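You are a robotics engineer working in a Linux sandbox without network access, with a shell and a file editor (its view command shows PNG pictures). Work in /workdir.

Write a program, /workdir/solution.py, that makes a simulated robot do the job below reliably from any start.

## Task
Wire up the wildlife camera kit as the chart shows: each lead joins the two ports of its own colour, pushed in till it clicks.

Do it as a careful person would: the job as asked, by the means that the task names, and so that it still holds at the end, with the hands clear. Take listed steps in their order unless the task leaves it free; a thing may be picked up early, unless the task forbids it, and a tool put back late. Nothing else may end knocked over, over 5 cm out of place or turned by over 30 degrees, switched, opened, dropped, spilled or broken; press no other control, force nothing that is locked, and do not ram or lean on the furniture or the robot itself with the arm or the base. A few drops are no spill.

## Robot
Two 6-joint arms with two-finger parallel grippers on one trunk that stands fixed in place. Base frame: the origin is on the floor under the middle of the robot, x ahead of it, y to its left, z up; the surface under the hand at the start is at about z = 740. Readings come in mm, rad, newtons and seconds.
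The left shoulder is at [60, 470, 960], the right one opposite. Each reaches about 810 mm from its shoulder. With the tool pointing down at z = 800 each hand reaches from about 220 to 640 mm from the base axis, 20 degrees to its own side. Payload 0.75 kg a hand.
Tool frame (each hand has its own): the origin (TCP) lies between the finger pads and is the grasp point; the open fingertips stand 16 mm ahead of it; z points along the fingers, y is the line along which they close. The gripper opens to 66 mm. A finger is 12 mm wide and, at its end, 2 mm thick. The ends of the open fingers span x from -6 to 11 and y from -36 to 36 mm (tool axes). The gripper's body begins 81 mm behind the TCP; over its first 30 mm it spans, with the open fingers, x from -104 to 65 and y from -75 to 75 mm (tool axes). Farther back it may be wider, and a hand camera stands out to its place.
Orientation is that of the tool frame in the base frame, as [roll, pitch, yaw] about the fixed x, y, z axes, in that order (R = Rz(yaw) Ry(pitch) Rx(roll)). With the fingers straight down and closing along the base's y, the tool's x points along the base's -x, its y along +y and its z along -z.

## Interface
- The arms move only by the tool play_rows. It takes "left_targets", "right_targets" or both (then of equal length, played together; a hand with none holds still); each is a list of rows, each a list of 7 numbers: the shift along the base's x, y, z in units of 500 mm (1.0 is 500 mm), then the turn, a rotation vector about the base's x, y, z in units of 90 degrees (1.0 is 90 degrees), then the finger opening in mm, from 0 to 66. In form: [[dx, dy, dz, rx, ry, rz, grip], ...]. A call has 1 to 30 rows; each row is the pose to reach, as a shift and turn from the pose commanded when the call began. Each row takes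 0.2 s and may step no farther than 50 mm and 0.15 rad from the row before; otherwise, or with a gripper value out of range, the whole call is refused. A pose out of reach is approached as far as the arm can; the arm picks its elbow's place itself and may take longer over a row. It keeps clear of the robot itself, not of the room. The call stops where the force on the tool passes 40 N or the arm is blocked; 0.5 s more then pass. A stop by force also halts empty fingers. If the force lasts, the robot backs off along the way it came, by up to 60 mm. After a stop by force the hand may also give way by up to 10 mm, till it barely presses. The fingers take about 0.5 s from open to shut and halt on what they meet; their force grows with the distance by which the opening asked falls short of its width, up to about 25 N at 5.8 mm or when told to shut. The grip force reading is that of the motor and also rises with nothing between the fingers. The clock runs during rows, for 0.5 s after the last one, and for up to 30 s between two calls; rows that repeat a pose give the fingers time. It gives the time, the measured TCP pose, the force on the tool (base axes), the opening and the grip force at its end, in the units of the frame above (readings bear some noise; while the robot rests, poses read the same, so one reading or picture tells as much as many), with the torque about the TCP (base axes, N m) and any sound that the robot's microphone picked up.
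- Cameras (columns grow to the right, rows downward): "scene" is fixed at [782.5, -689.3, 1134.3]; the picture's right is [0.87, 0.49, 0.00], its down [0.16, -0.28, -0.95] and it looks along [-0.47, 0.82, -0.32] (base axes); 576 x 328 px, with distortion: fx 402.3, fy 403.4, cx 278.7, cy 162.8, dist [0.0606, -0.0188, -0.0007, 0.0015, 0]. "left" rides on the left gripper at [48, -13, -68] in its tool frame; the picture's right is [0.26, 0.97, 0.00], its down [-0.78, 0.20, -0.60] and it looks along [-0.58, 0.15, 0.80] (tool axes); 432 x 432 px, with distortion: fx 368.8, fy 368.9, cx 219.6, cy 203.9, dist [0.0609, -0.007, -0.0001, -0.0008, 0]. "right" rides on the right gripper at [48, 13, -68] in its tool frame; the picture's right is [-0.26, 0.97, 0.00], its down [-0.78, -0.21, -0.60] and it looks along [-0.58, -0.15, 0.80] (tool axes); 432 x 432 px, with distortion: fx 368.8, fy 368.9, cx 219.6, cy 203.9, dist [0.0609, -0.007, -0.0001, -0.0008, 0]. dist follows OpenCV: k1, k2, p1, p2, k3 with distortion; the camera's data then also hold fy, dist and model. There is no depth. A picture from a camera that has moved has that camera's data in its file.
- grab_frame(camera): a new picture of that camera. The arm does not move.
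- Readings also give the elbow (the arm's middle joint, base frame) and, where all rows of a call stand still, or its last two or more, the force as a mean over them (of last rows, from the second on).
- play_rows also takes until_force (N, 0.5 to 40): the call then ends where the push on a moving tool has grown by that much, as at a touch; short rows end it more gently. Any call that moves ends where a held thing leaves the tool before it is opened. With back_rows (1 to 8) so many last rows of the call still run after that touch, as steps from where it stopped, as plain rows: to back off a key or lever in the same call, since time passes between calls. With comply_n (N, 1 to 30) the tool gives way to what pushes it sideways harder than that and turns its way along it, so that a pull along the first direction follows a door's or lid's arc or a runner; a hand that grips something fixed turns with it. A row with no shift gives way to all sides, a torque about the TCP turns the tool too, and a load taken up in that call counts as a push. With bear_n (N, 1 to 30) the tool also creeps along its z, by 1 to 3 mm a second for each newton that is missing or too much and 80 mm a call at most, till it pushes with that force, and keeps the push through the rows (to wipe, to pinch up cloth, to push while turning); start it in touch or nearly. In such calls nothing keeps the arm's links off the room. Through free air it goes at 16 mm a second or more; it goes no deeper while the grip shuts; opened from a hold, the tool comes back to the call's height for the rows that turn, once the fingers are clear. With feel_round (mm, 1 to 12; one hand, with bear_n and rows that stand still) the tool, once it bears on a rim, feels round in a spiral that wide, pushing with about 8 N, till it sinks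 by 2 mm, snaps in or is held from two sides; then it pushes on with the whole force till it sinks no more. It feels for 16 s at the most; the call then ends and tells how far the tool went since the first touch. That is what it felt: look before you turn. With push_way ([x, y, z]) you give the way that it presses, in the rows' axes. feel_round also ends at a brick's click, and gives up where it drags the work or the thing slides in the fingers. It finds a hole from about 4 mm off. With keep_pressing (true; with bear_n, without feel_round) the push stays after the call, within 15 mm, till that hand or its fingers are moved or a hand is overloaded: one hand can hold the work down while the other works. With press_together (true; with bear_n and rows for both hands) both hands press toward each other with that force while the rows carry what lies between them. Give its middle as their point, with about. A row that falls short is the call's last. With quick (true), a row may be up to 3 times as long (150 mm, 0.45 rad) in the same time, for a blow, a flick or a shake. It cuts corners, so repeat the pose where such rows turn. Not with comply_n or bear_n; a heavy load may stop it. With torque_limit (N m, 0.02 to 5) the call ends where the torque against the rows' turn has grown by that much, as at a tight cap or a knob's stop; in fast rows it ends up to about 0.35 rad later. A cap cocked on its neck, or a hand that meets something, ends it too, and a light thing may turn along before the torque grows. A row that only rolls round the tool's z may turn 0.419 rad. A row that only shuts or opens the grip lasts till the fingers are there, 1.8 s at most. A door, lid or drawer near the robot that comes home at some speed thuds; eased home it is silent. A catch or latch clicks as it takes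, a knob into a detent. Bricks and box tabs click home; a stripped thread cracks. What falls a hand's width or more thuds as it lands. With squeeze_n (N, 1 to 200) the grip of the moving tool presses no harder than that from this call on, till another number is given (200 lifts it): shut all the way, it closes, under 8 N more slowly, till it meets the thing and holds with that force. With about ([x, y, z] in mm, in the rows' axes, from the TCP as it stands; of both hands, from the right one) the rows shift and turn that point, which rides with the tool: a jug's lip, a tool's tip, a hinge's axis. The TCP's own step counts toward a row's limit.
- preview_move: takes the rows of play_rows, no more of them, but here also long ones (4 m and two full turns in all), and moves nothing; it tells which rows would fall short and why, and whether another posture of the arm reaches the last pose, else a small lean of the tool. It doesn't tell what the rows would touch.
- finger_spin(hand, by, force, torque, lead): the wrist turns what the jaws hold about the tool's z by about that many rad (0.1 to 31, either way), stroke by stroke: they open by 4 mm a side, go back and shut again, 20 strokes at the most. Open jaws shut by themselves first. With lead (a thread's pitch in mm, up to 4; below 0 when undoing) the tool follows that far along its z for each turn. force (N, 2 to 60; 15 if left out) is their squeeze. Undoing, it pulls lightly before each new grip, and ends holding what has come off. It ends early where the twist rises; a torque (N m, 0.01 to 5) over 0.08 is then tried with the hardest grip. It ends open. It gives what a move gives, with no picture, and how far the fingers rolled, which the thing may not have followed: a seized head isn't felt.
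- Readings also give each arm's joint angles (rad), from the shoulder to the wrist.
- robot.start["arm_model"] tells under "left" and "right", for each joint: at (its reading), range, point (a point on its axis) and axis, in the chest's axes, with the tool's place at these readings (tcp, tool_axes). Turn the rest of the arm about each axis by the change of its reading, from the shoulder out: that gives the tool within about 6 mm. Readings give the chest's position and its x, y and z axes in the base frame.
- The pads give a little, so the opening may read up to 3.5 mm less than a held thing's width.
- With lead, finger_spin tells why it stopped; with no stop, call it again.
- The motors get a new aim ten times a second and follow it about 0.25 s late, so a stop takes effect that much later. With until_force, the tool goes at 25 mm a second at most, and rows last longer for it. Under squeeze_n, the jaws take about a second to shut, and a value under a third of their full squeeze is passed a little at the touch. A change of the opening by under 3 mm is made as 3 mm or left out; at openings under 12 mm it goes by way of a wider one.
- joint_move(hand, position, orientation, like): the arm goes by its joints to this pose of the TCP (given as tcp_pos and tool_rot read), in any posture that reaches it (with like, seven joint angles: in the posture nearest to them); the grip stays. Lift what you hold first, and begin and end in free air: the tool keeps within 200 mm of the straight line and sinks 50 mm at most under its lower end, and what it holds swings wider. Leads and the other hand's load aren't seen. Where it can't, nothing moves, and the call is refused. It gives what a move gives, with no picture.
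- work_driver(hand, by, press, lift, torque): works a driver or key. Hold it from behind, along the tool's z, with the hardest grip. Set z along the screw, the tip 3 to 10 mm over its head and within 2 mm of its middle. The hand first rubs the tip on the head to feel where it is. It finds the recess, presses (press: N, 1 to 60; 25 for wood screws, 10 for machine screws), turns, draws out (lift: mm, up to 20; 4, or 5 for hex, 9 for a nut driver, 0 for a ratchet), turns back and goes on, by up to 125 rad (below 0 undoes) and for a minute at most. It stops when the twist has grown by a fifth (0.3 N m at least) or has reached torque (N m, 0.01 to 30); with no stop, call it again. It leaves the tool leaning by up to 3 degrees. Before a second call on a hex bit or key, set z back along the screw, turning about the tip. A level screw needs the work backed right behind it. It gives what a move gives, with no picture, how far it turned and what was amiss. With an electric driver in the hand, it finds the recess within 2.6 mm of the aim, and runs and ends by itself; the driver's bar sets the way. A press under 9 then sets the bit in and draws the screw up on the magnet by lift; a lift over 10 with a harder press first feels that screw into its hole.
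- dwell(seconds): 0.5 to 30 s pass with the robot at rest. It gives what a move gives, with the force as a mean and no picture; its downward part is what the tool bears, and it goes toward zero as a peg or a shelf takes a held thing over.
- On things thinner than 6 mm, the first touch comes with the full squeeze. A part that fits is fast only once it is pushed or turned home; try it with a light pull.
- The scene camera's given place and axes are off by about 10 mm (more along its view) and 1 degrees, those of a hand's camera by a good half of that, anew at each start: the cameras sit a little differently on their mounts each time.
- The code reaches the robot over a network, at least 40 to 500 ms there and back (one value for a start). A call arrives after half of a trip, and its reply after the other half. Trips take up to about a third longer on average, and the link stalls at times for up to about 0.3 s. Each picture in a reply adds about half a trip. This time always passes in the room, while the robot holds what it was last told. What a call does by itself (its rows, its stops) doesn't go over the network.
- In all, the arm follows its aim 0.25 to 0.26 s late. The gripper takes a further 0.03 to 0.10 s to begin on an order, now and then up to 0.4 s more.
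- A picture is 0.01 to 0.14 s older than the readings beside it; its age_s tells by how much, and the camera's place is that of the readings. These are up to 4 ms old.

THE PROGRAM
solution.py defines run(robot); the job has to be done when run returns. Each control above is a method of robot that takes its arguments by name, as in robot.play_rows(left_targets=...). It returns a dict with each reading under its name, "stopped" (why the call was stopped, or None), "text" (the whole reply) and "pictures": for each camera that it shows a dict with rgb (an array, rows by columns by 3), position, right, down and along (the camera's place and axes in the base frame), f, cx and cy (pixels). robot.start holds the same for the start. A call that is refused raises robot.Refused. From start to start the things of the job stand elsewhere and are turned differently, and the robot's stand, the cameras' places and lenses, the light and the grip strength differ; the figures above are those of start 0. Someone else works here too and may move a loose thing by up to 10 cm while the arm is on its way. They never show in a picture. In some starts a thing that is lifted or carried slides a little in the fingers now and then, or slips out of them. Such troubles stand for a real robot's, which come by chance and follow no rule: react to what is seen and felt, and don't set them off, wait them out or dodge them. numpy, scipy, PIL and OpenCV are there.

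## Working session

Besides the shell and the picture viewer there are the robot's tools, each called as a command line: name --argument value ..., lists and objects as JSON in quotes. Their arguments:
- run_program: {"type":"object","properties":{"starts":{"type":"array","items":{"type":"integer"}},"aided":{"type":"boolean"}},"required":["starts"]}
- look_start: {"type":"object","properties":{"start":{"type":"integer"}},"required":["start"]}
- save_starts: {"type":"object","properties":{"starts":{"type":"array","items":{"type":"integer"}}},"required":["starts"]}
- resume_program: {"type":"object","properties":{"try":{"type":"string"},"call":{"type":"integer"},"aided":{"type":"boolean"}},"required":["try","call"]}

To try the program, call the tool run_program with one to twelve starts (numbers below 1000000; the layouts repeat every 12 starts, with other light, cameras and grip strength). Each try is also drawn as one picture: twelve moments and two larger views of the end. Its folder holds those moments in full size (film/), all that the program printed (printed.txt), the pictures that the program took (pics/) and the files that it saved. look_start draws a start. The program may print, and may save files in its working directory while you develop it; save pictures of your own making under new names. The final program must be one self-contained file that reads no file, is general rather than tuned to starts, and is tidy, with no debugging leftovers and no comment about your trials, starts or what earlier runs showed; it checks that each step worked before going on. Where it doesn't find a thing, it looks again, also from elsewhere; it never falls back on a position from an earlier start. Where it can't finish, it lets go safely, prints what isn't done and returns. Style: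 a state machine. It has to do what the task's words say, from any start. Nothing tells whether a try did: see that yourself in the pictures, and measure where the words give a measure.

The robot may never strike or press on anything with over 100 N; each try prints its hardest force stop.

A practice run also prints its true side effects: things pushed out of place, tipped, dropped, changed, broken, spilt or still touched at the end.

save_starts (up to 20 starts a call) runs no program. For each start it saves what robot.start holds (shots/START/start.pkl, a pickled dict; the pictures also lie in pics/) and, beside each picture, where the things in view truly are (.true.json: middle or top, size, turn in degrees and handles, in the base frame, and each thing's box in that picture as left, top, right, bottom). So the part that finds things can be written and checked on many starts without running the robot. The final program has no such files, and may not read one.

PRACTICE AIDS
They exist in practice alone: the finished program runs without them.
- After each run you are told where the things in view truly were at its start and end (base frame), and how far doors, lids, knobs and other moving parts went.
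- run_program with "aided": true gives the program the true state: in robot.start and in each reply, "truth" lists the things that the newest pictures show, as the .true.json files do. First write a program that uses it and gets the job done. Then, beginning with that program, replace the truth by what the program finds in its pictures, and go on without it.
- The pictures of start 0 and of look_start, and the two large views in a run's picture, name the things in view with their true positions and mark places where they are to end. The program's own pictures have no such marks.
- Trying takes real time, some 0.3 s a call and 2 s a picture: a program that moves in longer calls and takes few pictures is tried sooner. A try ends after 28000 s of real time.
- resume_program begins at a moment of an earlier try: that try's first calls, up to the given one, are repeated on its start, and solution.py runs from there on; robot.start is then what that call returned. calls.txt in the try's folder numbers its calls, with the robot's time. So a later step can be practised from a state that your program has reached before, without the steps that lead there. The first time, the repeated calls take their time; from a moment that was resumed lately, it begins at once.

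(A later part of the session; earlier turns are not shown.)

run_program --starts '[13,15,16,19,20,22]' --aided true

```text
start 13: the program ran to its end; ended at 1112 s after 712 calls; force stops 0; side effects: none; picture: runs/030_start13/film.png
truly, at the start (base frame, mm): blue lead middle [355.0, -92.0, 744.0]; blue plug middle [243.0, 18.0, 747.0], turned -48.0 degrees; blue plug middle [466.0, -203.0, 747.0], turned -45.0 degrees; yellow lead middle [438.0, -96.0, 743.0]; yellow plug middle [285.0, 55.0, 747.0], turned -51.0 degrees; yellow plug middle [591.0, -247.0, 747.0], turned -45.0 degrees; red lead middle [391.0, 5.0, 744.0]; red plug middle [275.0, 123.0, 747.0], turned -44.0 degrees; red plug middle [507.0, -112.0, 747.0], turned -49.0 degrees; green lead middle [415.0, 66.0, 743.0]; green plug middle [262.0, 205.0, 747.0], turned -49.0 degrees; green plug middle [569.0, -73.0, 747.0], turned -46.0 degrees
truly, at the end (base frame, mm): blue lead middle [451.0, -44.0, 765.0]; blue plug middle [452.0, 66.0, 776.0], turned 19.0 degrees; blue plug middle [563.0, -45.0, 776.0], turned -138.0 degrees; yellow lead middle [254.0, 142.0, 764.0]; yellow plug middle [230.0, 301.0, 776.0], turned -46.0 degrees; yellow plug middle [393.0, 137.0, 776.0], turned -92.0 degrees; red lead middle [309.0, 100.0, 760.0]; red plug middle [318.0, 212.0, 776.0], turned 134.0 degrees; red plug middle [426.0, 105.0, 776.0], turned -78.0 degrees; green lead middle [504.0, -118.0, 757.0]; green plug middle [484.0, 33.0, 776.0], turned 83.0 degrees; green plug middle [652.0, -133.0, 776.0], turned -134.0 degrees
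setbacks 7
calls 712 sim 1112 real 1261 s cpu 129

start 15: the program ran to its end; ended at 1265 s after 688 calls; force stops 19, the hardest at 40 N; side effects: none; picture: runs/030_start15/film.png
truly, at the start (base frame, mm): blue lead middle [309.0, 36.0, 744.0]; blue plug middle [424.0, 142.0, 747.0], turned -141.0 degrees; blue plug middle [194.0, -71.0, 747.0], turned -137.0 degrees; yellow lead middle [465.0, 12.0, 744.0]; yellow plug middle [596.0, 182.0, 747.0], turned -134.0 degrees; yellow plug middle [337.0, -160.0, 748.0], turned -129.0 degrees; red lead middle [332.0, -45.0, 744.0]; red plug middle [456.0, 64.0, 747.0], turned -137.0 degrees; red plug middle [208.0, -154.0, 747.0], turned -142.0 degrees; green lead middle [382.0, -88.0, 743.0]; green plug middle [529.0, 55.0, 747.0], turned -139.0 degrees; green plug middle [231.0, -227.0, 747.0], turned -138.0 degrees; wiring chart middle [608.0, -397.0, 873.0], turned -141.0 degrees
truly, at the end (base frame, mm): blue lead middle [309.0, -98.0, 766.0]; blue plug middle [419.0, -98.0, 776.0], turned 113.0 degrees; blue plug middle [308.0, -209.0, 776.0], turned 46.0 degrees; yellow lead middle [501.0, 112.0, 765.0]; yellow plug middle [654.0, 124.0, 776.0], turned -8.0 degrees; yellow plug middle [491.0, -39.0, 776.0], turned -173.0 degrees; red lead middle [452.0, 45.0, 765.0]; red plug middle [565.0, 36.0, 776.0], turned -117.0 degrees; red plug middle [458.0, -72.0, 776.0], turned -59.0 degrees; green lead middle [237.0, -149.0, 756.0]; green plug middle [387.0, -131.0, 776.0], turned -44.0 degrees; green plug middle [221.0, -298.0, 776.0], turned 45.0 degrees; wiring chart middle [608.0, -397.0, 873.0], turned -141.0 degrees
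setbacks 1
calls 688 sim 1265 real 1274 s cpu 124

start 16: the program ran to its end; ended at 614 s after 444 calls; force stops 0; side effects: none; picture: runs/030_start16/film.png
truly, at the start (base frame, mm): blue lead middle [276.0, -60.0, 744.0]; blue plug middle [279.0, 97.0, 747.0], turned -95.0 degrees; blue plug middle [272.0, -217.0, 747.0], turned -91.0 degrees; yellow lead middle [388.0, 69.0, 744.0]; yellow plug middle [342.0, 279.0, 747.0], turned -110.0 degrees; yellow plug middle [439.0, -139.0, 748.0], turned -73.0 degrees; red lead middle [372.0, -124.0, 744.0]; red plug middle [370.0, 41.0, 747.0], turned -88.0 degrees; red plug middle [374.0, -289.0, 747.0], turned -93.0 degrees; green lead middle [414.0, -73.0, 743.0]; green plug middle [404.0, 132.0, 747.0], turned -85.0 degrees; green plug middle [415.0, -279.0, 747.0], turned -94.0 degrees; wiring chart middle [763.0, 8.0, 873.0], turned -71.0 degrees
truly, at the end (base frame, mm): blue lead middle [387.0, -150.0, 769.0]; blue plug middle [466.0, -73.0, 776.0], turned -162.0 degrees; blue plug middle [467.0, -230.0, 776.0], turned 125.0 degrees; yellow lead middle [432.0, 146.0, 773.0]; yellow plug middle [474.0, 250.0, 776.0], turned -64.0 degrees; yellow plug middle [475.0, 19.0, 776.0], turned 116.0 degrees; red lead middle [386.0, 48.0, 764.0]; red plug middle [472.0, 125.0, 776.0], turned 76.0 degrees; red plug middle [475.0, -27.0, 776.0], turned -52.0 degrees; green lead middle [373.0, -237.0, 759.0]; green plug middle [466.0, -119.0, 776.0], turned 28.0 degrees; green plug middle [465.0, -355.0, 776.0], turned 127.0 degrees
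setbacks 0
calls 444 sim 614 real 754 s cpu 65

start 19: the program ran to its end; ended at 654 s after 454 calls; force stops 0; side effects: none; picture: runs/030_start19/film.png
truly, at the start (base frame, mm): blue lead middle [318.0, -77.0, 744.0]; blue plug middle [204.0, 31.0, 747.0], turned -47.0 degrees; blue plug middle [432.0, -185.0, 747.0], turned -43.0 degrees; yellow lead middle [373.0, -76.0, 743.0]; yellow plug middle [227.0, 81.0, 747.0], turned -53.0 degrees; yellow plug middle [520.0, -233.0, 747.0], turned -47.0 degrees; red lead middle [361.0, 8.0, 744.0]; red plug middle [241.0, 121.0, 747.0], turned -38.0 degrees; red plug middle [476.0, -110.0, 747.0], turned -47.0 degrees; green lead middle [435.0, -14.0, 743.0]; green plug middle [316.0, 156.0, 747.0], turned 125.0 degrees; green plug middle [550.0, -187.0, 747.0], turned 109.0 degrees; wiring chart middle [613.0, 373.0, 873.0], turned -40.0 degrees
truly, at the end (base frame, mm): blue lead middle [451.0, -43.0, 766.0]; blue plug middle [452.0, 67.0, 776.0], turned 7.0 degrees; blue plug middle [563.0, -45.0, 776.0], turned -144.0 degrees; yellow lead middle [239.0, 142.0, 767.0]; yellow plug middle [229.0, 300.0, 776.0], turned -45.0 degrees; yellow plug middle [393.0, 137.0, 776.0], turned -45.0 degrees; red lead middle [308.0, 99.0, 763.0]; red plug middle [317.0, 211.0, 776.0], turned 135.0 degrees; red plug middle [425.0, 104.0, 776.0], turned 152.0 degrees; green lead middle [504.0, -118.0, 756.0]; green plug middle [485.0, 34.0, 776.0], turned -46.0 degrees; green plug middle [651.0, -134.0, 776.0], turned 178.0 degrees; wiring chart middle [613.0, 373.0, 873.0], turned -40.0 degrees
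setbacks 0
calls 454 sim 654 real 733 s cpu 59

start 20: the program ran to its end; ended at 845 s after 512 calls; force stops 2, the hardest at 40 N; side effects: none; picture: runs/030_start20/film.png
truly, at the start (base frame, mm): blue lead middle [377.0, -103.0, 744.0]; blue plug middle [260.0, 2.0, 747.0], turned -45.0 degrees; blue plug middle [494.0, -207.0, 747.0], turned -42.0 degrees; yellow lead middle [404.0, -65.0, 743.0]; yellow plug middle [255.0, 90.0, 747.0], turned -53.0 degrees; yellow plug middle [553.0, -220.0, 747.0], turned -47.0 degrees; red lead middle [378.0, 20.0, 744.0]; red plug middle [261.0, 137.0, 747.0], turned -44.0 degrees; red plug middle [494.0, -97.0, 747.0], turned -48.0 degrees; green lead middle [367.0, 95.0, 743.0]; green plug middle [207.0, 226.0, 747.0], turned -46.0 degrees; green plug middle [527.0, -36.0, 747.0], turned -43.0 degrees
truly, at the end (base frame, mm): blue lead middle [486.0, -79.0, 767.0]; blue plug middle [488.0, 31.0, 776.0], turned -142.0 degrees; blue plug middle [598.0, -80.0, 776.0], turned -63.0 degrees; yellow lead middle [277.0, 108.0, 757.0]; yellow plug middle [265.0, 265.0, 776.0], turned 134.0 degrees; yellow plug middle [428.0, 102.0, 776.0], turned 27.0 degrees; red lead middle [343.0, 63.0, 763.0]; red plug middle [353.0, 176.0, 776.0], turned 134.0 degrees; red plug middle [460.0, 68.0, 776.0], turned -47.0 degrees; green lead middle [538.0, -153.0, 757.0]; green plug middle [519.0, -2.0, 776.0], turned -19.0 degrees; green plug middle [687.0, -168.0, 776.0], turned 135.0 degrees
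setbacks 2
calls 512 sim 845 real 875 s cpu 103

start 22: the program ran to its end; ended at 1246 s after 630 calls; force stops 0; side effects: none; picture: runs/030_start22/film.png
truly, at the start (base frame, mm): blue lead middle [387.0, -132.0, 744.0]; blue plug middle [268.0, -30.0, 747.0], turned -44.0 degrees; blue plug middle [505.0, -235.0, 747.0], turned -41.0 degrees; yellow lead middle [307.0, 87.0, 743.0]; yellow plug middle [201.0, 268.0, 747.0], turned -63.0 degrees; yellow plug middle [407.0, -99.0, 747.0], turned -66.0 degrees; red lead middle [347.0, 50.0, 745.0]; red plug middle [228.0, 165.0, 747.0], turned -65.0 degrees; red plug middle [455.0, -72.0, 747.0], turned -17.0 degrees; green lead middle [436.0, 12.0, 743.0]; green plug middle [313.0, 179.0, 747.0], turned -60.0 degrees; green plug middle [559.0, -154.0, 747.0], turned -57.0 degrees
truly, at the end (base frame, mm): blue lead middle [451.0, -43.0, 766.0]; blue plug middle [452.0, 66.0, 776.0], turned -47.0 degrees; blue plug middle [563.0, -45.0, 776.0], turned -40.0 degrees; yellow lead middle [277.0, 148.0, 758.0]; yellow plug middle [230.0, 300.0, 776.0], turned 135.0 degrees; yellow plug middle [393.0, 137.0, 776.0], turned -121.0 degrees; red lead middle [362.0, 96.0, 768.0]; red plug middle [318.0, 211.0, 776.0], turned 136.0 degrees; red plug middle [426.0, 104.0, 776.0], turned 91.0 degrees; green lead middle [503.0, -50.0, 770.0]; green plug middle [484.0, 34.0, 776.0], turned -26.0 degrees; green plug middle [651.0, -133.0, 776.0], turned -123.0 degrees
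setbacks 5
calls 630 sim 1245 real 1282 s cpu 141
```

```bash
cd /workdir; ls; wc -l src/*; ls tries 2>/dev/null | tail -20
```

```text
build.py
dev
pics
runs
shots
solution.py
src
start0
   134 src/10_geometry.py
   365 src/20_vision.py
   270 src/30_hand.py
   172 src/40_site.py
   153 src/50_room.py
   366 src/55_plans.py
   640 src/60_job.py
  2100 total
```

```bash
cd /workdir; python3 dev/sm.py 030 2>&1 | cut -c1-220 | head -150
```

```text
== 030_start13
52 tow green R [543 -35 742]h-41 t30 s60 a-1 -> [599 -255 742] h-55 c4
   65 !tow: the fingers did not get the green cable alone
78 tow green R [542 -34 742]h-26 t42 s25 a-4 -> [599 -255 742] h-55 c3
151 take_up green R [622 -297]h-45 t30 a-8 -> [667 -121] c0
   163 !take_up: the fingers did not get round the green plug
168 shift green R [623 -297]h-44 t15 a-2 -> [643 -261] h-20 c0
230 shift red L [290 117 748]h135 t0 s180 a-2 -> [290 129] h103 c0
421 tow yellow L [247 122 742]h-39 t-15 a2 -> [414 5 742] h141 c19
448 take_up yellow L [208 135 748]h164 t10 s14 a-8 -> [240 305] c4
   465 !carry: held like this, the yellow plug cannot reach its port
475 shift yellow L [368 39 748]h-145 t0 a-2 -> [370 11] h-71 c0
501 take_up yellow L [314 28 749]h-150 t10 a-8 -> [240 305] c1
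   511 !take_up: the yellow plug is not squarely in the fingers
518 take_up yellow L [317 28 748]h-152 t20 r8 a3 -> [240 305] c2
   527 !take_up: the yellow plug is not squarely in the fingers
534 shift yellow L [318 26 748]h-152 t0 s180 a-2 -> [370 11] h-71 c0
   541 !shift: the yellow plug is not squarely in the fingers
547 take_up yellow L [317 27 748]h-152 t20 r-8 a3 -> [240 305] c2
   556 !take_up: the yellow plug is not squarely in the fingers
   712 calls 712 sim 1112 real 1261 s cpu 129
== 030_start15
54 shift yellow L [592 178 749]h53 t0 r-10 a-2 -> [622 330] h61 c2
177 shift green L [534 59 749]h45 t15 r-20 a-2 -> [553 104] h17 c8
202 tow green R [309 -149 742]h-125 t0 s180 a-1 -> [289 -126 742] h-103 c1
268 take_up green L [414 9 746]h41 t20 a-8 -> [403 -137] c4 =321 unclicked
   316 stop 40 N
   317 stop 40 N
321 regrip green L [390 -124]h-44 t30 a-8 -> [403 -137] c0 =343 OK
349 take_up red L [450 59]h42 t20 a-8 -> [573 36] c3
   363 !take_up: the fingers did not get round the red plug
372 tow red L [420 34 742]h39 t0 a1 -> [460 48 742] h30 c1
479 take_up blue L [200 -70 748]h-137 t30 r-8 a-8 -> [327 -214] c2 =536 unclicked
   528 stop 40 N
   532 stop 40 N
536 regrip blue L [314 -201]h-44 t30 a-8 -> [327 -214] c1 =560 unclicked
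   552 stop 40 N
   553 stop 40 N
   555 stop 40 N
   556 stop 40 N
560 regrip blue L [313 -201]h-44 t30 a-8 -> [327 -214] c2 =583 unclicked
   572 stop 40 N
   576 stop 40 N
   578 stop 40 N
   579 stop 40 N
583 regrip blue L [313 -201]h-44 t30 a-8 -> [327 -214] c2 =604 unclicked
   595 stop 40 N
   596 stop 40 N
   600 stop 40 N
604 regrip blue L [314 -201]h-44 t30 a-8 -> [327 -214] c2 =631 OK
   617 stop 40 N
   623 stop 40 N
   625 stop 40 N
   626 stop 40 N
   688 calls 688 sim 1265 real 1274 s cpu 124
== 030_start16
142 shift green L [402 130]h94 t0 a-2 -> [387 84] h96 c0
   444 calls 444 sim 614 real 754 s cpu 65
== 030_start19
55 shift green R [552 -189 748]h-56 t15 a-2 -> [641 -314] h-56 c1
249 shift yellow R [211 71]h146 t42 a-2 -> [308 142] h98 c1
   454 calls 454 sim 654 real 733 s cpu 59
== 030_start20
50 shift green R [532 -31 749]h-40 t15 r20 a-2 -> [625 -246] h-19 c5
   188 stop 40 N
   197 stop 40 N
268 take_up yellow L [269 85 749]h133 t10 r16 a-8 -> [273 273] c2
   273 !take_up: there is no room to grasp the yellow plug
279 take_up yellow L [265 85 748]h133 t10 r16 a-8 -> [273 273] c4
   283 !take_up: there is no room to grasp the yellow plug
289 shift yellow R [269 86 748]h133 t15 a-2 -> [280 101] h70 c4
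   512 calls 512 sim 845 real 875 s cpu 103
== 030_start22
52 shift green R [554 -156]h-54 t15 s14 a-2 -> [635 -313] h-56 c2
154 shift yellow L [206 259 748]h130 t-30 r-10 s-166 a-8 -> [277 168] h97 c6
173 take_up yellow L [273 181 748]h129 t20 s-14 a3 -> [233 302] c1
   180 left hand out of reach, approached as far as the arm can: row 1 (row 1
   186 !take_up: the fingers did not get round the yellow plug
   204 left hand out of reach, approached as far as the arm can: row 1 (row 1
297 tow red R [421 -30 742]h-49 t15 a-1 -> [502 -100 742] h-43 c1
323 shift red L [290 61]h171 t15 a4 -> [292 37] h145 c1
352 shift red L [290 70 748]h144 t15 a4 -> [243 87] h146 c1
423 take_up red R [266 107 749]h143 t30 r-8 a-3 -> [320 213] c2
   433 !take_up: the red plug is not squarely in the fingers
441 shift red L [268 110 749]h142 t15 a4 -> [385 -19] h-79 c2
   449 !shift: the red plug is not squarely in the fingers
456 shift red L [268 110 749]h141 t0 a-2 -> [385 -19] h-79 c2
   465 !shift: the red plug is not squarely in the fingers
472 take_up red R [268 110 749]h142 t30 s-14 a3 -> [320 213] c4
   481 !take_up: the red plug is not squarely in the fingers
   630 calls 630 sim 1245 real 1282 s cpu 141
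```

```bash
cd /workdir; cat src/60_job.py | head -330
```

```text
# ----------------------------------------------------------------------------------- the job

TRIES_PER_LEAD = 16
SURELY_IN = 6.0  # a tip that reads deeper than this is in the hole, not against the face
# Where the tip is aimed, across and up from the middle of the hole, one try after the other.
AIMS = ((0, 0), (0, 0), (0, 1.3), (0, -1.3), (1.2, 0), (-1.2, 0), (0, 2.5), (0, -2.5))
# How the plug is rocked, in pitch and yaw, while its pin is stuck.
ROCKS = np.radians(((2, 0), (-2, 0), (0, 1.5), (0, -1.5), (4, 0), (-4, 0), (2, 1.5), (-2, -1.5),
                    (-2, 1.5), (2, -1.5), (6.5, 0), (-6.5, 0)))


class Job:
    """The state machine. Each state is a method that returns the next one."""

    def __init__(self, robot):
        self.robot = robot
        self.hands = [Hand(robot, side) for side in SIDES]
        self.site = self.room = self.planner = self.lead = None
        self.hand = None  # the hand at work; the other one rests
        self.colour = self.port = None  # the lead and the port at work
        self.held = None  # the pose of the plug in that hand, in the tool frame
        self.mouth = None  # the pose of that port as that hand sees it
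        self.plan = self.entry = None  # how the lead is taken, and how the port is entered
        self.order = COLOURS
        self.views = {hand: [] for hand in self.hands}
        self.plugs = {colour: [] for colour in COLOURS}  # loose plugs as last seen
        self.cables = dict.fromkeys(COLOURS, NO_POINTS)  # points of the cables as last seen
        self.hints = {colour: [] for colour in COLOURS}  # where lost plugs are likely to be
        self.tries = Counter()  # steps begun, by lead
        self.used = Counter()  # steps begun since a plug last went in, by lead and kind
        self.failures = []  # plans that did not work out
        self.doubted = []  # ports that have to be looked at
        self.inspections = 0

    def work(self):
        state = self.find_row
        after_trouble = {self.find_row: self.report, self.calibrate: self.park, self.overview: self.choose,
                         self.recover: self.free_hand, self.free_hand: self.park, self.park: self.report}
        while state:
            try:
                state = state()
            except (Setback, self.robot.Refused) as trouble:
                print(f"Setback in {state.__name__}: {trouble}")
                state = after_trouble.get(state, self.recover)

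    # ---- moving and looking

    def rest_pose(self, hand):
        return Pose([260, math.copysign(450, hand.chain.shoulder[1]), 1050], tool_axes(0, 0))

    def use(self, hand):
        """Takes the other hand to its rest, and this one too if a stop has put it out of step."""
        if self.hand and not (self.hand is hand and hand.in_step):
            self.hand.follow(self.room.route(self.hand, self.rest_pose(self.hand)))
            self.hand.swing_to(self.rest_pose(self.hand))
        self.hand = hand

    def travel(self, hand, goal, opening):
        self.use(hand)
        if abs(opening - hand.opening) > 1:
            # The fingers open only where there is room for it.
            if self.room.margin(hand, hand.q, opening) < 10:
                hand.follow(self.room.route(hand, hand.chain.within_reach(
                    self.room.clearing(hand.pose.at_height(max(hand.pose.p[2], CARRY_Z + 45))))))
            hand.opening = opening
        hand.follow(self.room.route(hand, goal))

    def carry_to(self, goal):
        points = np.concatenate([plug_points(self.colour), TAIL])
        self.hand.follow(self.room.route(self.hand, goal, self.held(points)))

    def look_with(self, hand, aim, length, postures):
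        """A view of a point, or None if the hand cannot get one."""
        tool = self.room.viewpoint(hand, aim, length, postures)
        if tool is None:
            return None
        try:
            self.travel(hand, tool, 66)
        except NoWay:
            return None
        return hand.look()

    def look_at(self, aim, length, postures):
        """The same with the nearer hand, or with the one at work if that is not much farther."""
        hands = sorted(self.hands, key=lambda h: distance(h.chain.shoulder, aim) - 150 * (h is self.hand))
        return next(filter(None, (self.look_with(hand, aim, length, postures) for hand in hands)), None)

    def scan(self, aim):
        """Looks down at a place on the table and notes the loose plugs and the cables there; gives the view."""
        aim = np.array([max(aim[0], PLATE_X + 70), aim[1], TABLE_Z])
        view = self.look_at(aim, 320, [(self.site.yaw + swing, tilt) for tilt in (-0.35, -0.15, 0.05, 0.3)
                                       for swing in (0, 0.6, -0.6, 1.2, -1.2)])
        if view is None:
            return None
        hidden = cv2.dilate(sum(finger_shadows(view, view.hand.width)), np.ones((31, 31)))

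        def in_sight(points, margin):
            return view.shows(view.project(points), margin) & (sample(hidden, view.project(points)) == 0)

        for colour in COLOURS:
            found = [fit.pose for fit in find_plugs(view, colour, lambda spot: self.is_loose(view, spot))]
            kept = [plug for plug in self.plugs[colour] if not in_sight(plug(plug_points(colour)), 20).all()
                    and all(distance(plug.p, new.p) > 25 for new in found)]
            self.plugs[colour] = (found + kept)[:len(self.open_ports(colour))]
            old, new = self.cables[colour], find_cable(view, colour, self.plugs[colour])
            new = new[self.site.frame.local(new)[:, 0] < -3]
            self.cables[colour] = np.concatenate([old[~in_sight(old, 8)], new[in_sight(new, 8)]])
        return view

    def is_loose(self, view, spot):
        """Whether something seen at this spot lies on the table, rather than being in a port."""
        raised = view.at_height(view.project(spot), PORT_Z - 5)
        stubs = [self.site.pose_of(port)(port.plug([-20, 0, 0])) for port in self.site.row if port.plug]
        return (-260 < self.site.frame.local(spot)[0] < -6 and spot[0] > PLATE_X
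                and all(distance(raised, stub) > 30 for stub in stubs))

    def table_spots(self, near):
        """Places from which to search the table, the nearest to a point first."""
        middle = self.site.frame.local(np.mean([port.p for port in self.site.row], 0))[1]
        spots = self.site.frame(grid([-125], middle + np.arange(-320, 321, 160), [0]))
        return sorted(spots, key=lambda spot: distance(spot, near))

    def open_ports(self, colour):
        return [port for port in self.site.ports_of(colour) if not port.plug]

    def lose_track(self, hints=()):
        """The lead at work may have moved, so its loose plugs have to be found anew."""
        colour, fresh = self.colour, [*hints, *(plug.p for plug in self.plugs[self.colour])]
        stale = [hint for hint in self.hints[colour] if all(distance(hint, spot) > 80 for spot in fresh)]
        self.hints[colour], self.plugs[colour], self.cables[colour] = (fresh + stale)[:3], [], NO_POINTS

    def grasp(self, sight):
        """Closes a hand on a plug as planned, and sights the plug again on the way down."""
        hand, plug, grip = self.plan[:3]
        opening = opening_for(grip, BODY_GAP)
        tool = plug @ grip
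        self.travel(hand, hover_pose(tool), opening + 5)
        for height in (HOVER, 16, 0, 0, 0):
            if height == 16:
                hand.settle(hover_pose(tool, height), 1.5)
            elif height == 0:
                if hand.pose.local(tool.p)[2] > 9:
                    hand.go(hover_pose(tool, 6))
                hand.go(tool, free=False)
            plug = sight(hand.look(), plug, 21 if height == HOVER else 5)
            if plug is None:
                raise Setback(f"the {self.colour} plug is not where it was seen")
            hand.opening = opening
            # A lying plug may be tipped. The fingers right its roll, and follow its pitch if they can.
            frames = [plug] if sight == self.sight_plugged else [righted(plug, share) for share in (1, 0.5, 0)]
            tool = next((frame @ grip for frame in frames if self.room.margin_at(hand, frame @ grip, opening) > 0),
                        None)
            if tool is None:
                raise Setback(f"there is no room to grasp the {self.colour} plug")
            error = np.abs(plug.R.T @ (tool.p - hand.pose.p))
            if (error < (3.5, 2.5, 2)).all():
                break
        if error[1:].max() > 4.5 or abs(plug.local(hand.pose(PAD))[0]) > BODY[0] - 2:
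            raise Setback(f"the fingers did not get round the {self.colour} plug")
        self.held = squared(plug.inverse() @ hand.pose).inverse()
        hand.grip(0)
        self.check_width()

    def lift(self):
        """Grasps a lying plug and lifts it off the table."""
        self.grasp(self.sight_lying)
        self.plugs[self.colour].remove(self.plan.handle)
        self.lose_track()
        self.room = Room(self.site, tether=self.lead.tether())
        self.hand.go(self.hand.chain.within_reach(hover_pose(self.hand.pose, 30)))
        self.check_width()

    def set_down(self, place):
        tool = place.moved(2 * UP) @ self.held.inverse()
        self.carry_to(tool.moved(30 * UP))
        self.hand.go(tool.moved(8 * UP))
        self.hand.go(tool, free=False)

    def sight_lying(self, view, plug, reach):
        """The pose of a plug that lies flat on the table, or else on something, near a guess."""
        steps, hidden = np.linspace(-reach, reach, 15), sum(finger_shadows(view, view.hand.width))
        search = grid(steps, steps, [0]), grid([0], [0], steps[::2] / 50)
        fit = track_plug(view, self.colour, righted(plug, 0), hidden, (8, 8, 2, 0.01, 0.01, 0.2), *search)
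        if not fit or fit.share < 0.9:
            fit = better(fit, track_plug(view, self.colour, plug, hidden, (8, 8, 4, 0.2, 0.2, 0.2), *search), 0.05)
        return fit and fit.pose

    def sight_plugged(self, view, plug, reach):
        """The pose of a plug that is in the port at work, near a guess."""
        mouth, sideways = self.site.pose_of(self.port), (-2, 0, 2)
        plug = mouth.stepped([mouth.local(plug.p)[0], 0, 0], [roll_of(mouth.inverse() @ plug), 0, 0])
        hidden = sum(finger_shadows(view, view.hand.width), ring_shadow(view, mouth))
        fit = track_plug(view, self.colour, plug, hidden, (8, 1.5, 1.5, 0.3, 0.003, 0.003),
                         grid(np.linspace(-reach, reach, 21), sideways, sideways),
                         grid(np.arange(-3, 4) * reach / 80, [0], [0]))
        return fit and fit.pose

    def check_width(self):
        if not 11 < self.hand.width < 16.2:
            raise Setback(f"the {self.colour} plug is not squarely in the fingers")

    def check_hold(self):
        """Looks at the plug in the hand, which may have slid; gives the view."""
        self.check_width()
        view, steps = self.hand.look(), np.linspace(-12, 12, 13)
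        hidden = finger_shadows(view, 2 * BODY[1])[0] + ring_shadow(view, self.site.pose_of(self.port))
        plug = view.tool @ self.held
        fit = track_plug(view, self.colour, plug, hidden, (0.7, 0.3, 0.7, 0.01, 0.008, 0.008))
        if not fit or fit.share < 0.85:
            fit = better(fit, track_plug(view, self.colour, plug, hidden, (6, 0.3, 4, 0.01, 0.2, 0.008),
                                         grid(steps, [0], steps), grid([0], steps / 24, [0])), 0.12)
        held = fit and view.tool.inverse() @ fit.pose
        if held and held.R[:, 0] @ self.held.R[:, 0] > 0.8 and (np.abs(held.local(PAD)) < BODY + 5).all():
            self.held = held
        return view

    def hand_shadow(self, view):
        """What the fingers and the plug between them hide."""
        plug = view.shadow((view.tool @ self.held)(plug_points(self.colour)))
        return cv2.dilate(sum(finger_shadows(view, 2 * BODY[1]), plug), np.ones((7, 7)))

    def sight_port(self, view, sigma):
        """Measures the hole in a view of the hand that holds the plug."""
        mouth = track_ring(view, self.colour, self.mouth, sigma, self.hand_shadow(view))
        self.mouth = mouth or self.mouth
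        return mouth is not None

    def tool_at(self, depth, across=0.0, up=0.0, rock=(0, 0)):
        plug = entering(self.colour, depth, self.entry.roll, self.entry.slant)
        pivot = max(0, depth - 4)
        mouth = self.mouth.stepped([pivot, across, up], [0, *rock]).stepped([-pivot, 0, 0])
        return mouth @ plug @ self.held.inverse()

    @property
    def tip(self):
        """The tip of the held plug in the frame of the port."""
        return self.mouth.local((self.hand.pose @ self.held)([BODY[0] + PIN[self.colour], 0, 0]))

    def stands(self, view):
        """A few poses before the port in which there is room and the ring shows past the hand."""
        hidden, rim = self.hand_shadow(view), self.mouth(RING_RADIUS * CIRCLE)
        load, rated = self.held(np.concatenate([plug_points(self.colour), TAIL])), []
        for spot in grid((-24, -16, -10, -6), range(-18, 19, 6), (-12, -6, 0, 8)):
            tool = self.tool_at(*spot)
            pixels = view.project(view.tool(tool.local(rim)))
            seen = np.mean(view.shows(pixels) & (sample(hidden, pixels) < 0.5))
            rated.append((np.linalg.norm(spot[1:]) / 80 - spot[0] / 400 - min(seen, 0.7)
                          + tightness(self.room.leeway(self.hand, tool, 0, load)) / 10, tool))
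        return [tool for cost, tool in sorted(rated, key=lambda pair: pair[0])[:4] if cost < math.inf]

    def let_go(self):
        """Opens the fingers and draws them back."""
        hand = self.hand
        hand.relax()
        hand.grip(BODY_GAP)
        self.held = None
        ways_out = [hand.pose.stepped([0, 0, -30], [0, 0, 0]).moved(shift)
                    for shift in (np.zeros(3), -12 * self.site.frame.R[:, 0], 12 * UP, [12, 0, 0])]
        hand.go(max(map(hand.chain.within_reach, ways_out),
                    key=lambda tool: min(12, self.room.margin_at(hand, tool, hand.opening))))

    # ---- states: getting to know the table

    def find_row(self):
        """Looks round from high up till the row of ports is in sight."""
        rings = []
        for k, (x, y, heading, tilt) in enumerate((
                (300, 190, -0.6, 0.1), (290, 190, 0.1, 0.0), (260, 250, 0.7, -0.1), (330, 300, -0.9, 0.3),
                (240, 150, 0.0, 0.3), (400, 250, 0.0, 0.3), (380, 380, 0.6, 0.2))):
            for hand, sign in zip(self.hands, (1, -1)):
                with contextlib.suppress(self.robot.Refused):
                    hand.swing_to(Pose([x, sign * y, 1000], tool_axes(sign * heading, tilt)))
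                self.views[hand].append(hand.look())
                rings += [ring for colour in COLOURS for ring in find_rings(self.views[hand][-1], colour)]
            self.site = Site.from_rings(self.hands, rings)
            if self.site and k > 0:
                break
        for hand in self.hands:
            hand.swing_to(self.rest_pose(hand))
        if not self.site:
            raise Setback("the ports are not in sight")
        for view in itertools.chain(*self.views.values()):
            self.site.add_view(view)
        self.site.adjust()
        return self.calibrate

    def calibrate(self):
        """Takes both hands along the row, to find every port and the errors of arms and cameras."""
        postures = itertools.cycle(((0.5, 0.45, 210), (-0.5, 0.05, 240), (0.0, 0.3, 170),
                                    (0.6, 0.0, 230), (-0.55, 0.45, 200)))
        for sweep in range(3):
            for hand, sign in zip(self.hands, (1, -1)):
                for side in sign * (np.arange(-540, 541, 90) + 30 * sweep):
                    self.view_row(hand, self.site.frame([0, side, PORT_Z - TABLE_Z]), postures)
                if all(view.hand is not hand for view, _ in self.site.fingers):
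                    self.site.add_fingers(self.views[hand])
                self.site.adjust()
            if self.site.complete and len(self.site.fingers) == 2:
                break
        if not self.site.complete:
            raise Setback("not all eight ports are in sight")
        return self.overview

    def view_row(self, hand, aim, postures):
        site = self.site
        if min(distance(port.p, aim) for port in site.row) > (70 if site.complete else 170):
            return
        swing, tilt, length = next(postures)
        self.room = Room(site)
        view = self.look_with(hand, aim, length, [(site.yaw + s, t) for t in (tilt, 0.25, 0.0, 0.5, -0.25)
                                                  for s in (swing, 0, -swing)])
        if view:
            self.views[hand].append(view)
            site.add_view(view)
            site.adjust(3)

    def overview(self):
        self.room, self.planner = Room(self.site), PortPlanner(self.site, self.hands)
        spots = self.table_spots(self.site.frame([0, math.copysign(900, self.hand.pose.p[1]), 0]))
        across = sum(map(crossings, filter(None, map(self.scan, spots))), Counter())
        depth = {colour: max((self.site.frame.local(plug.p)[0] for plug in plugs), default=-300)
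                 for colour, plugs in self.plugs.items()}
        # A lead comes before those that it lies across, and those near the devices before cables hang over them.
        self.order = min(itertools.permutations(COLOURS), key=lambda order: sum(
            1000 * (across[late, early] > across[early, late] + 12) + max(0, depth[late] - depth[early])
            for early, late in itertools.combinations(order, 2)))
        return self.choose

    # ---- states: plugging in
```

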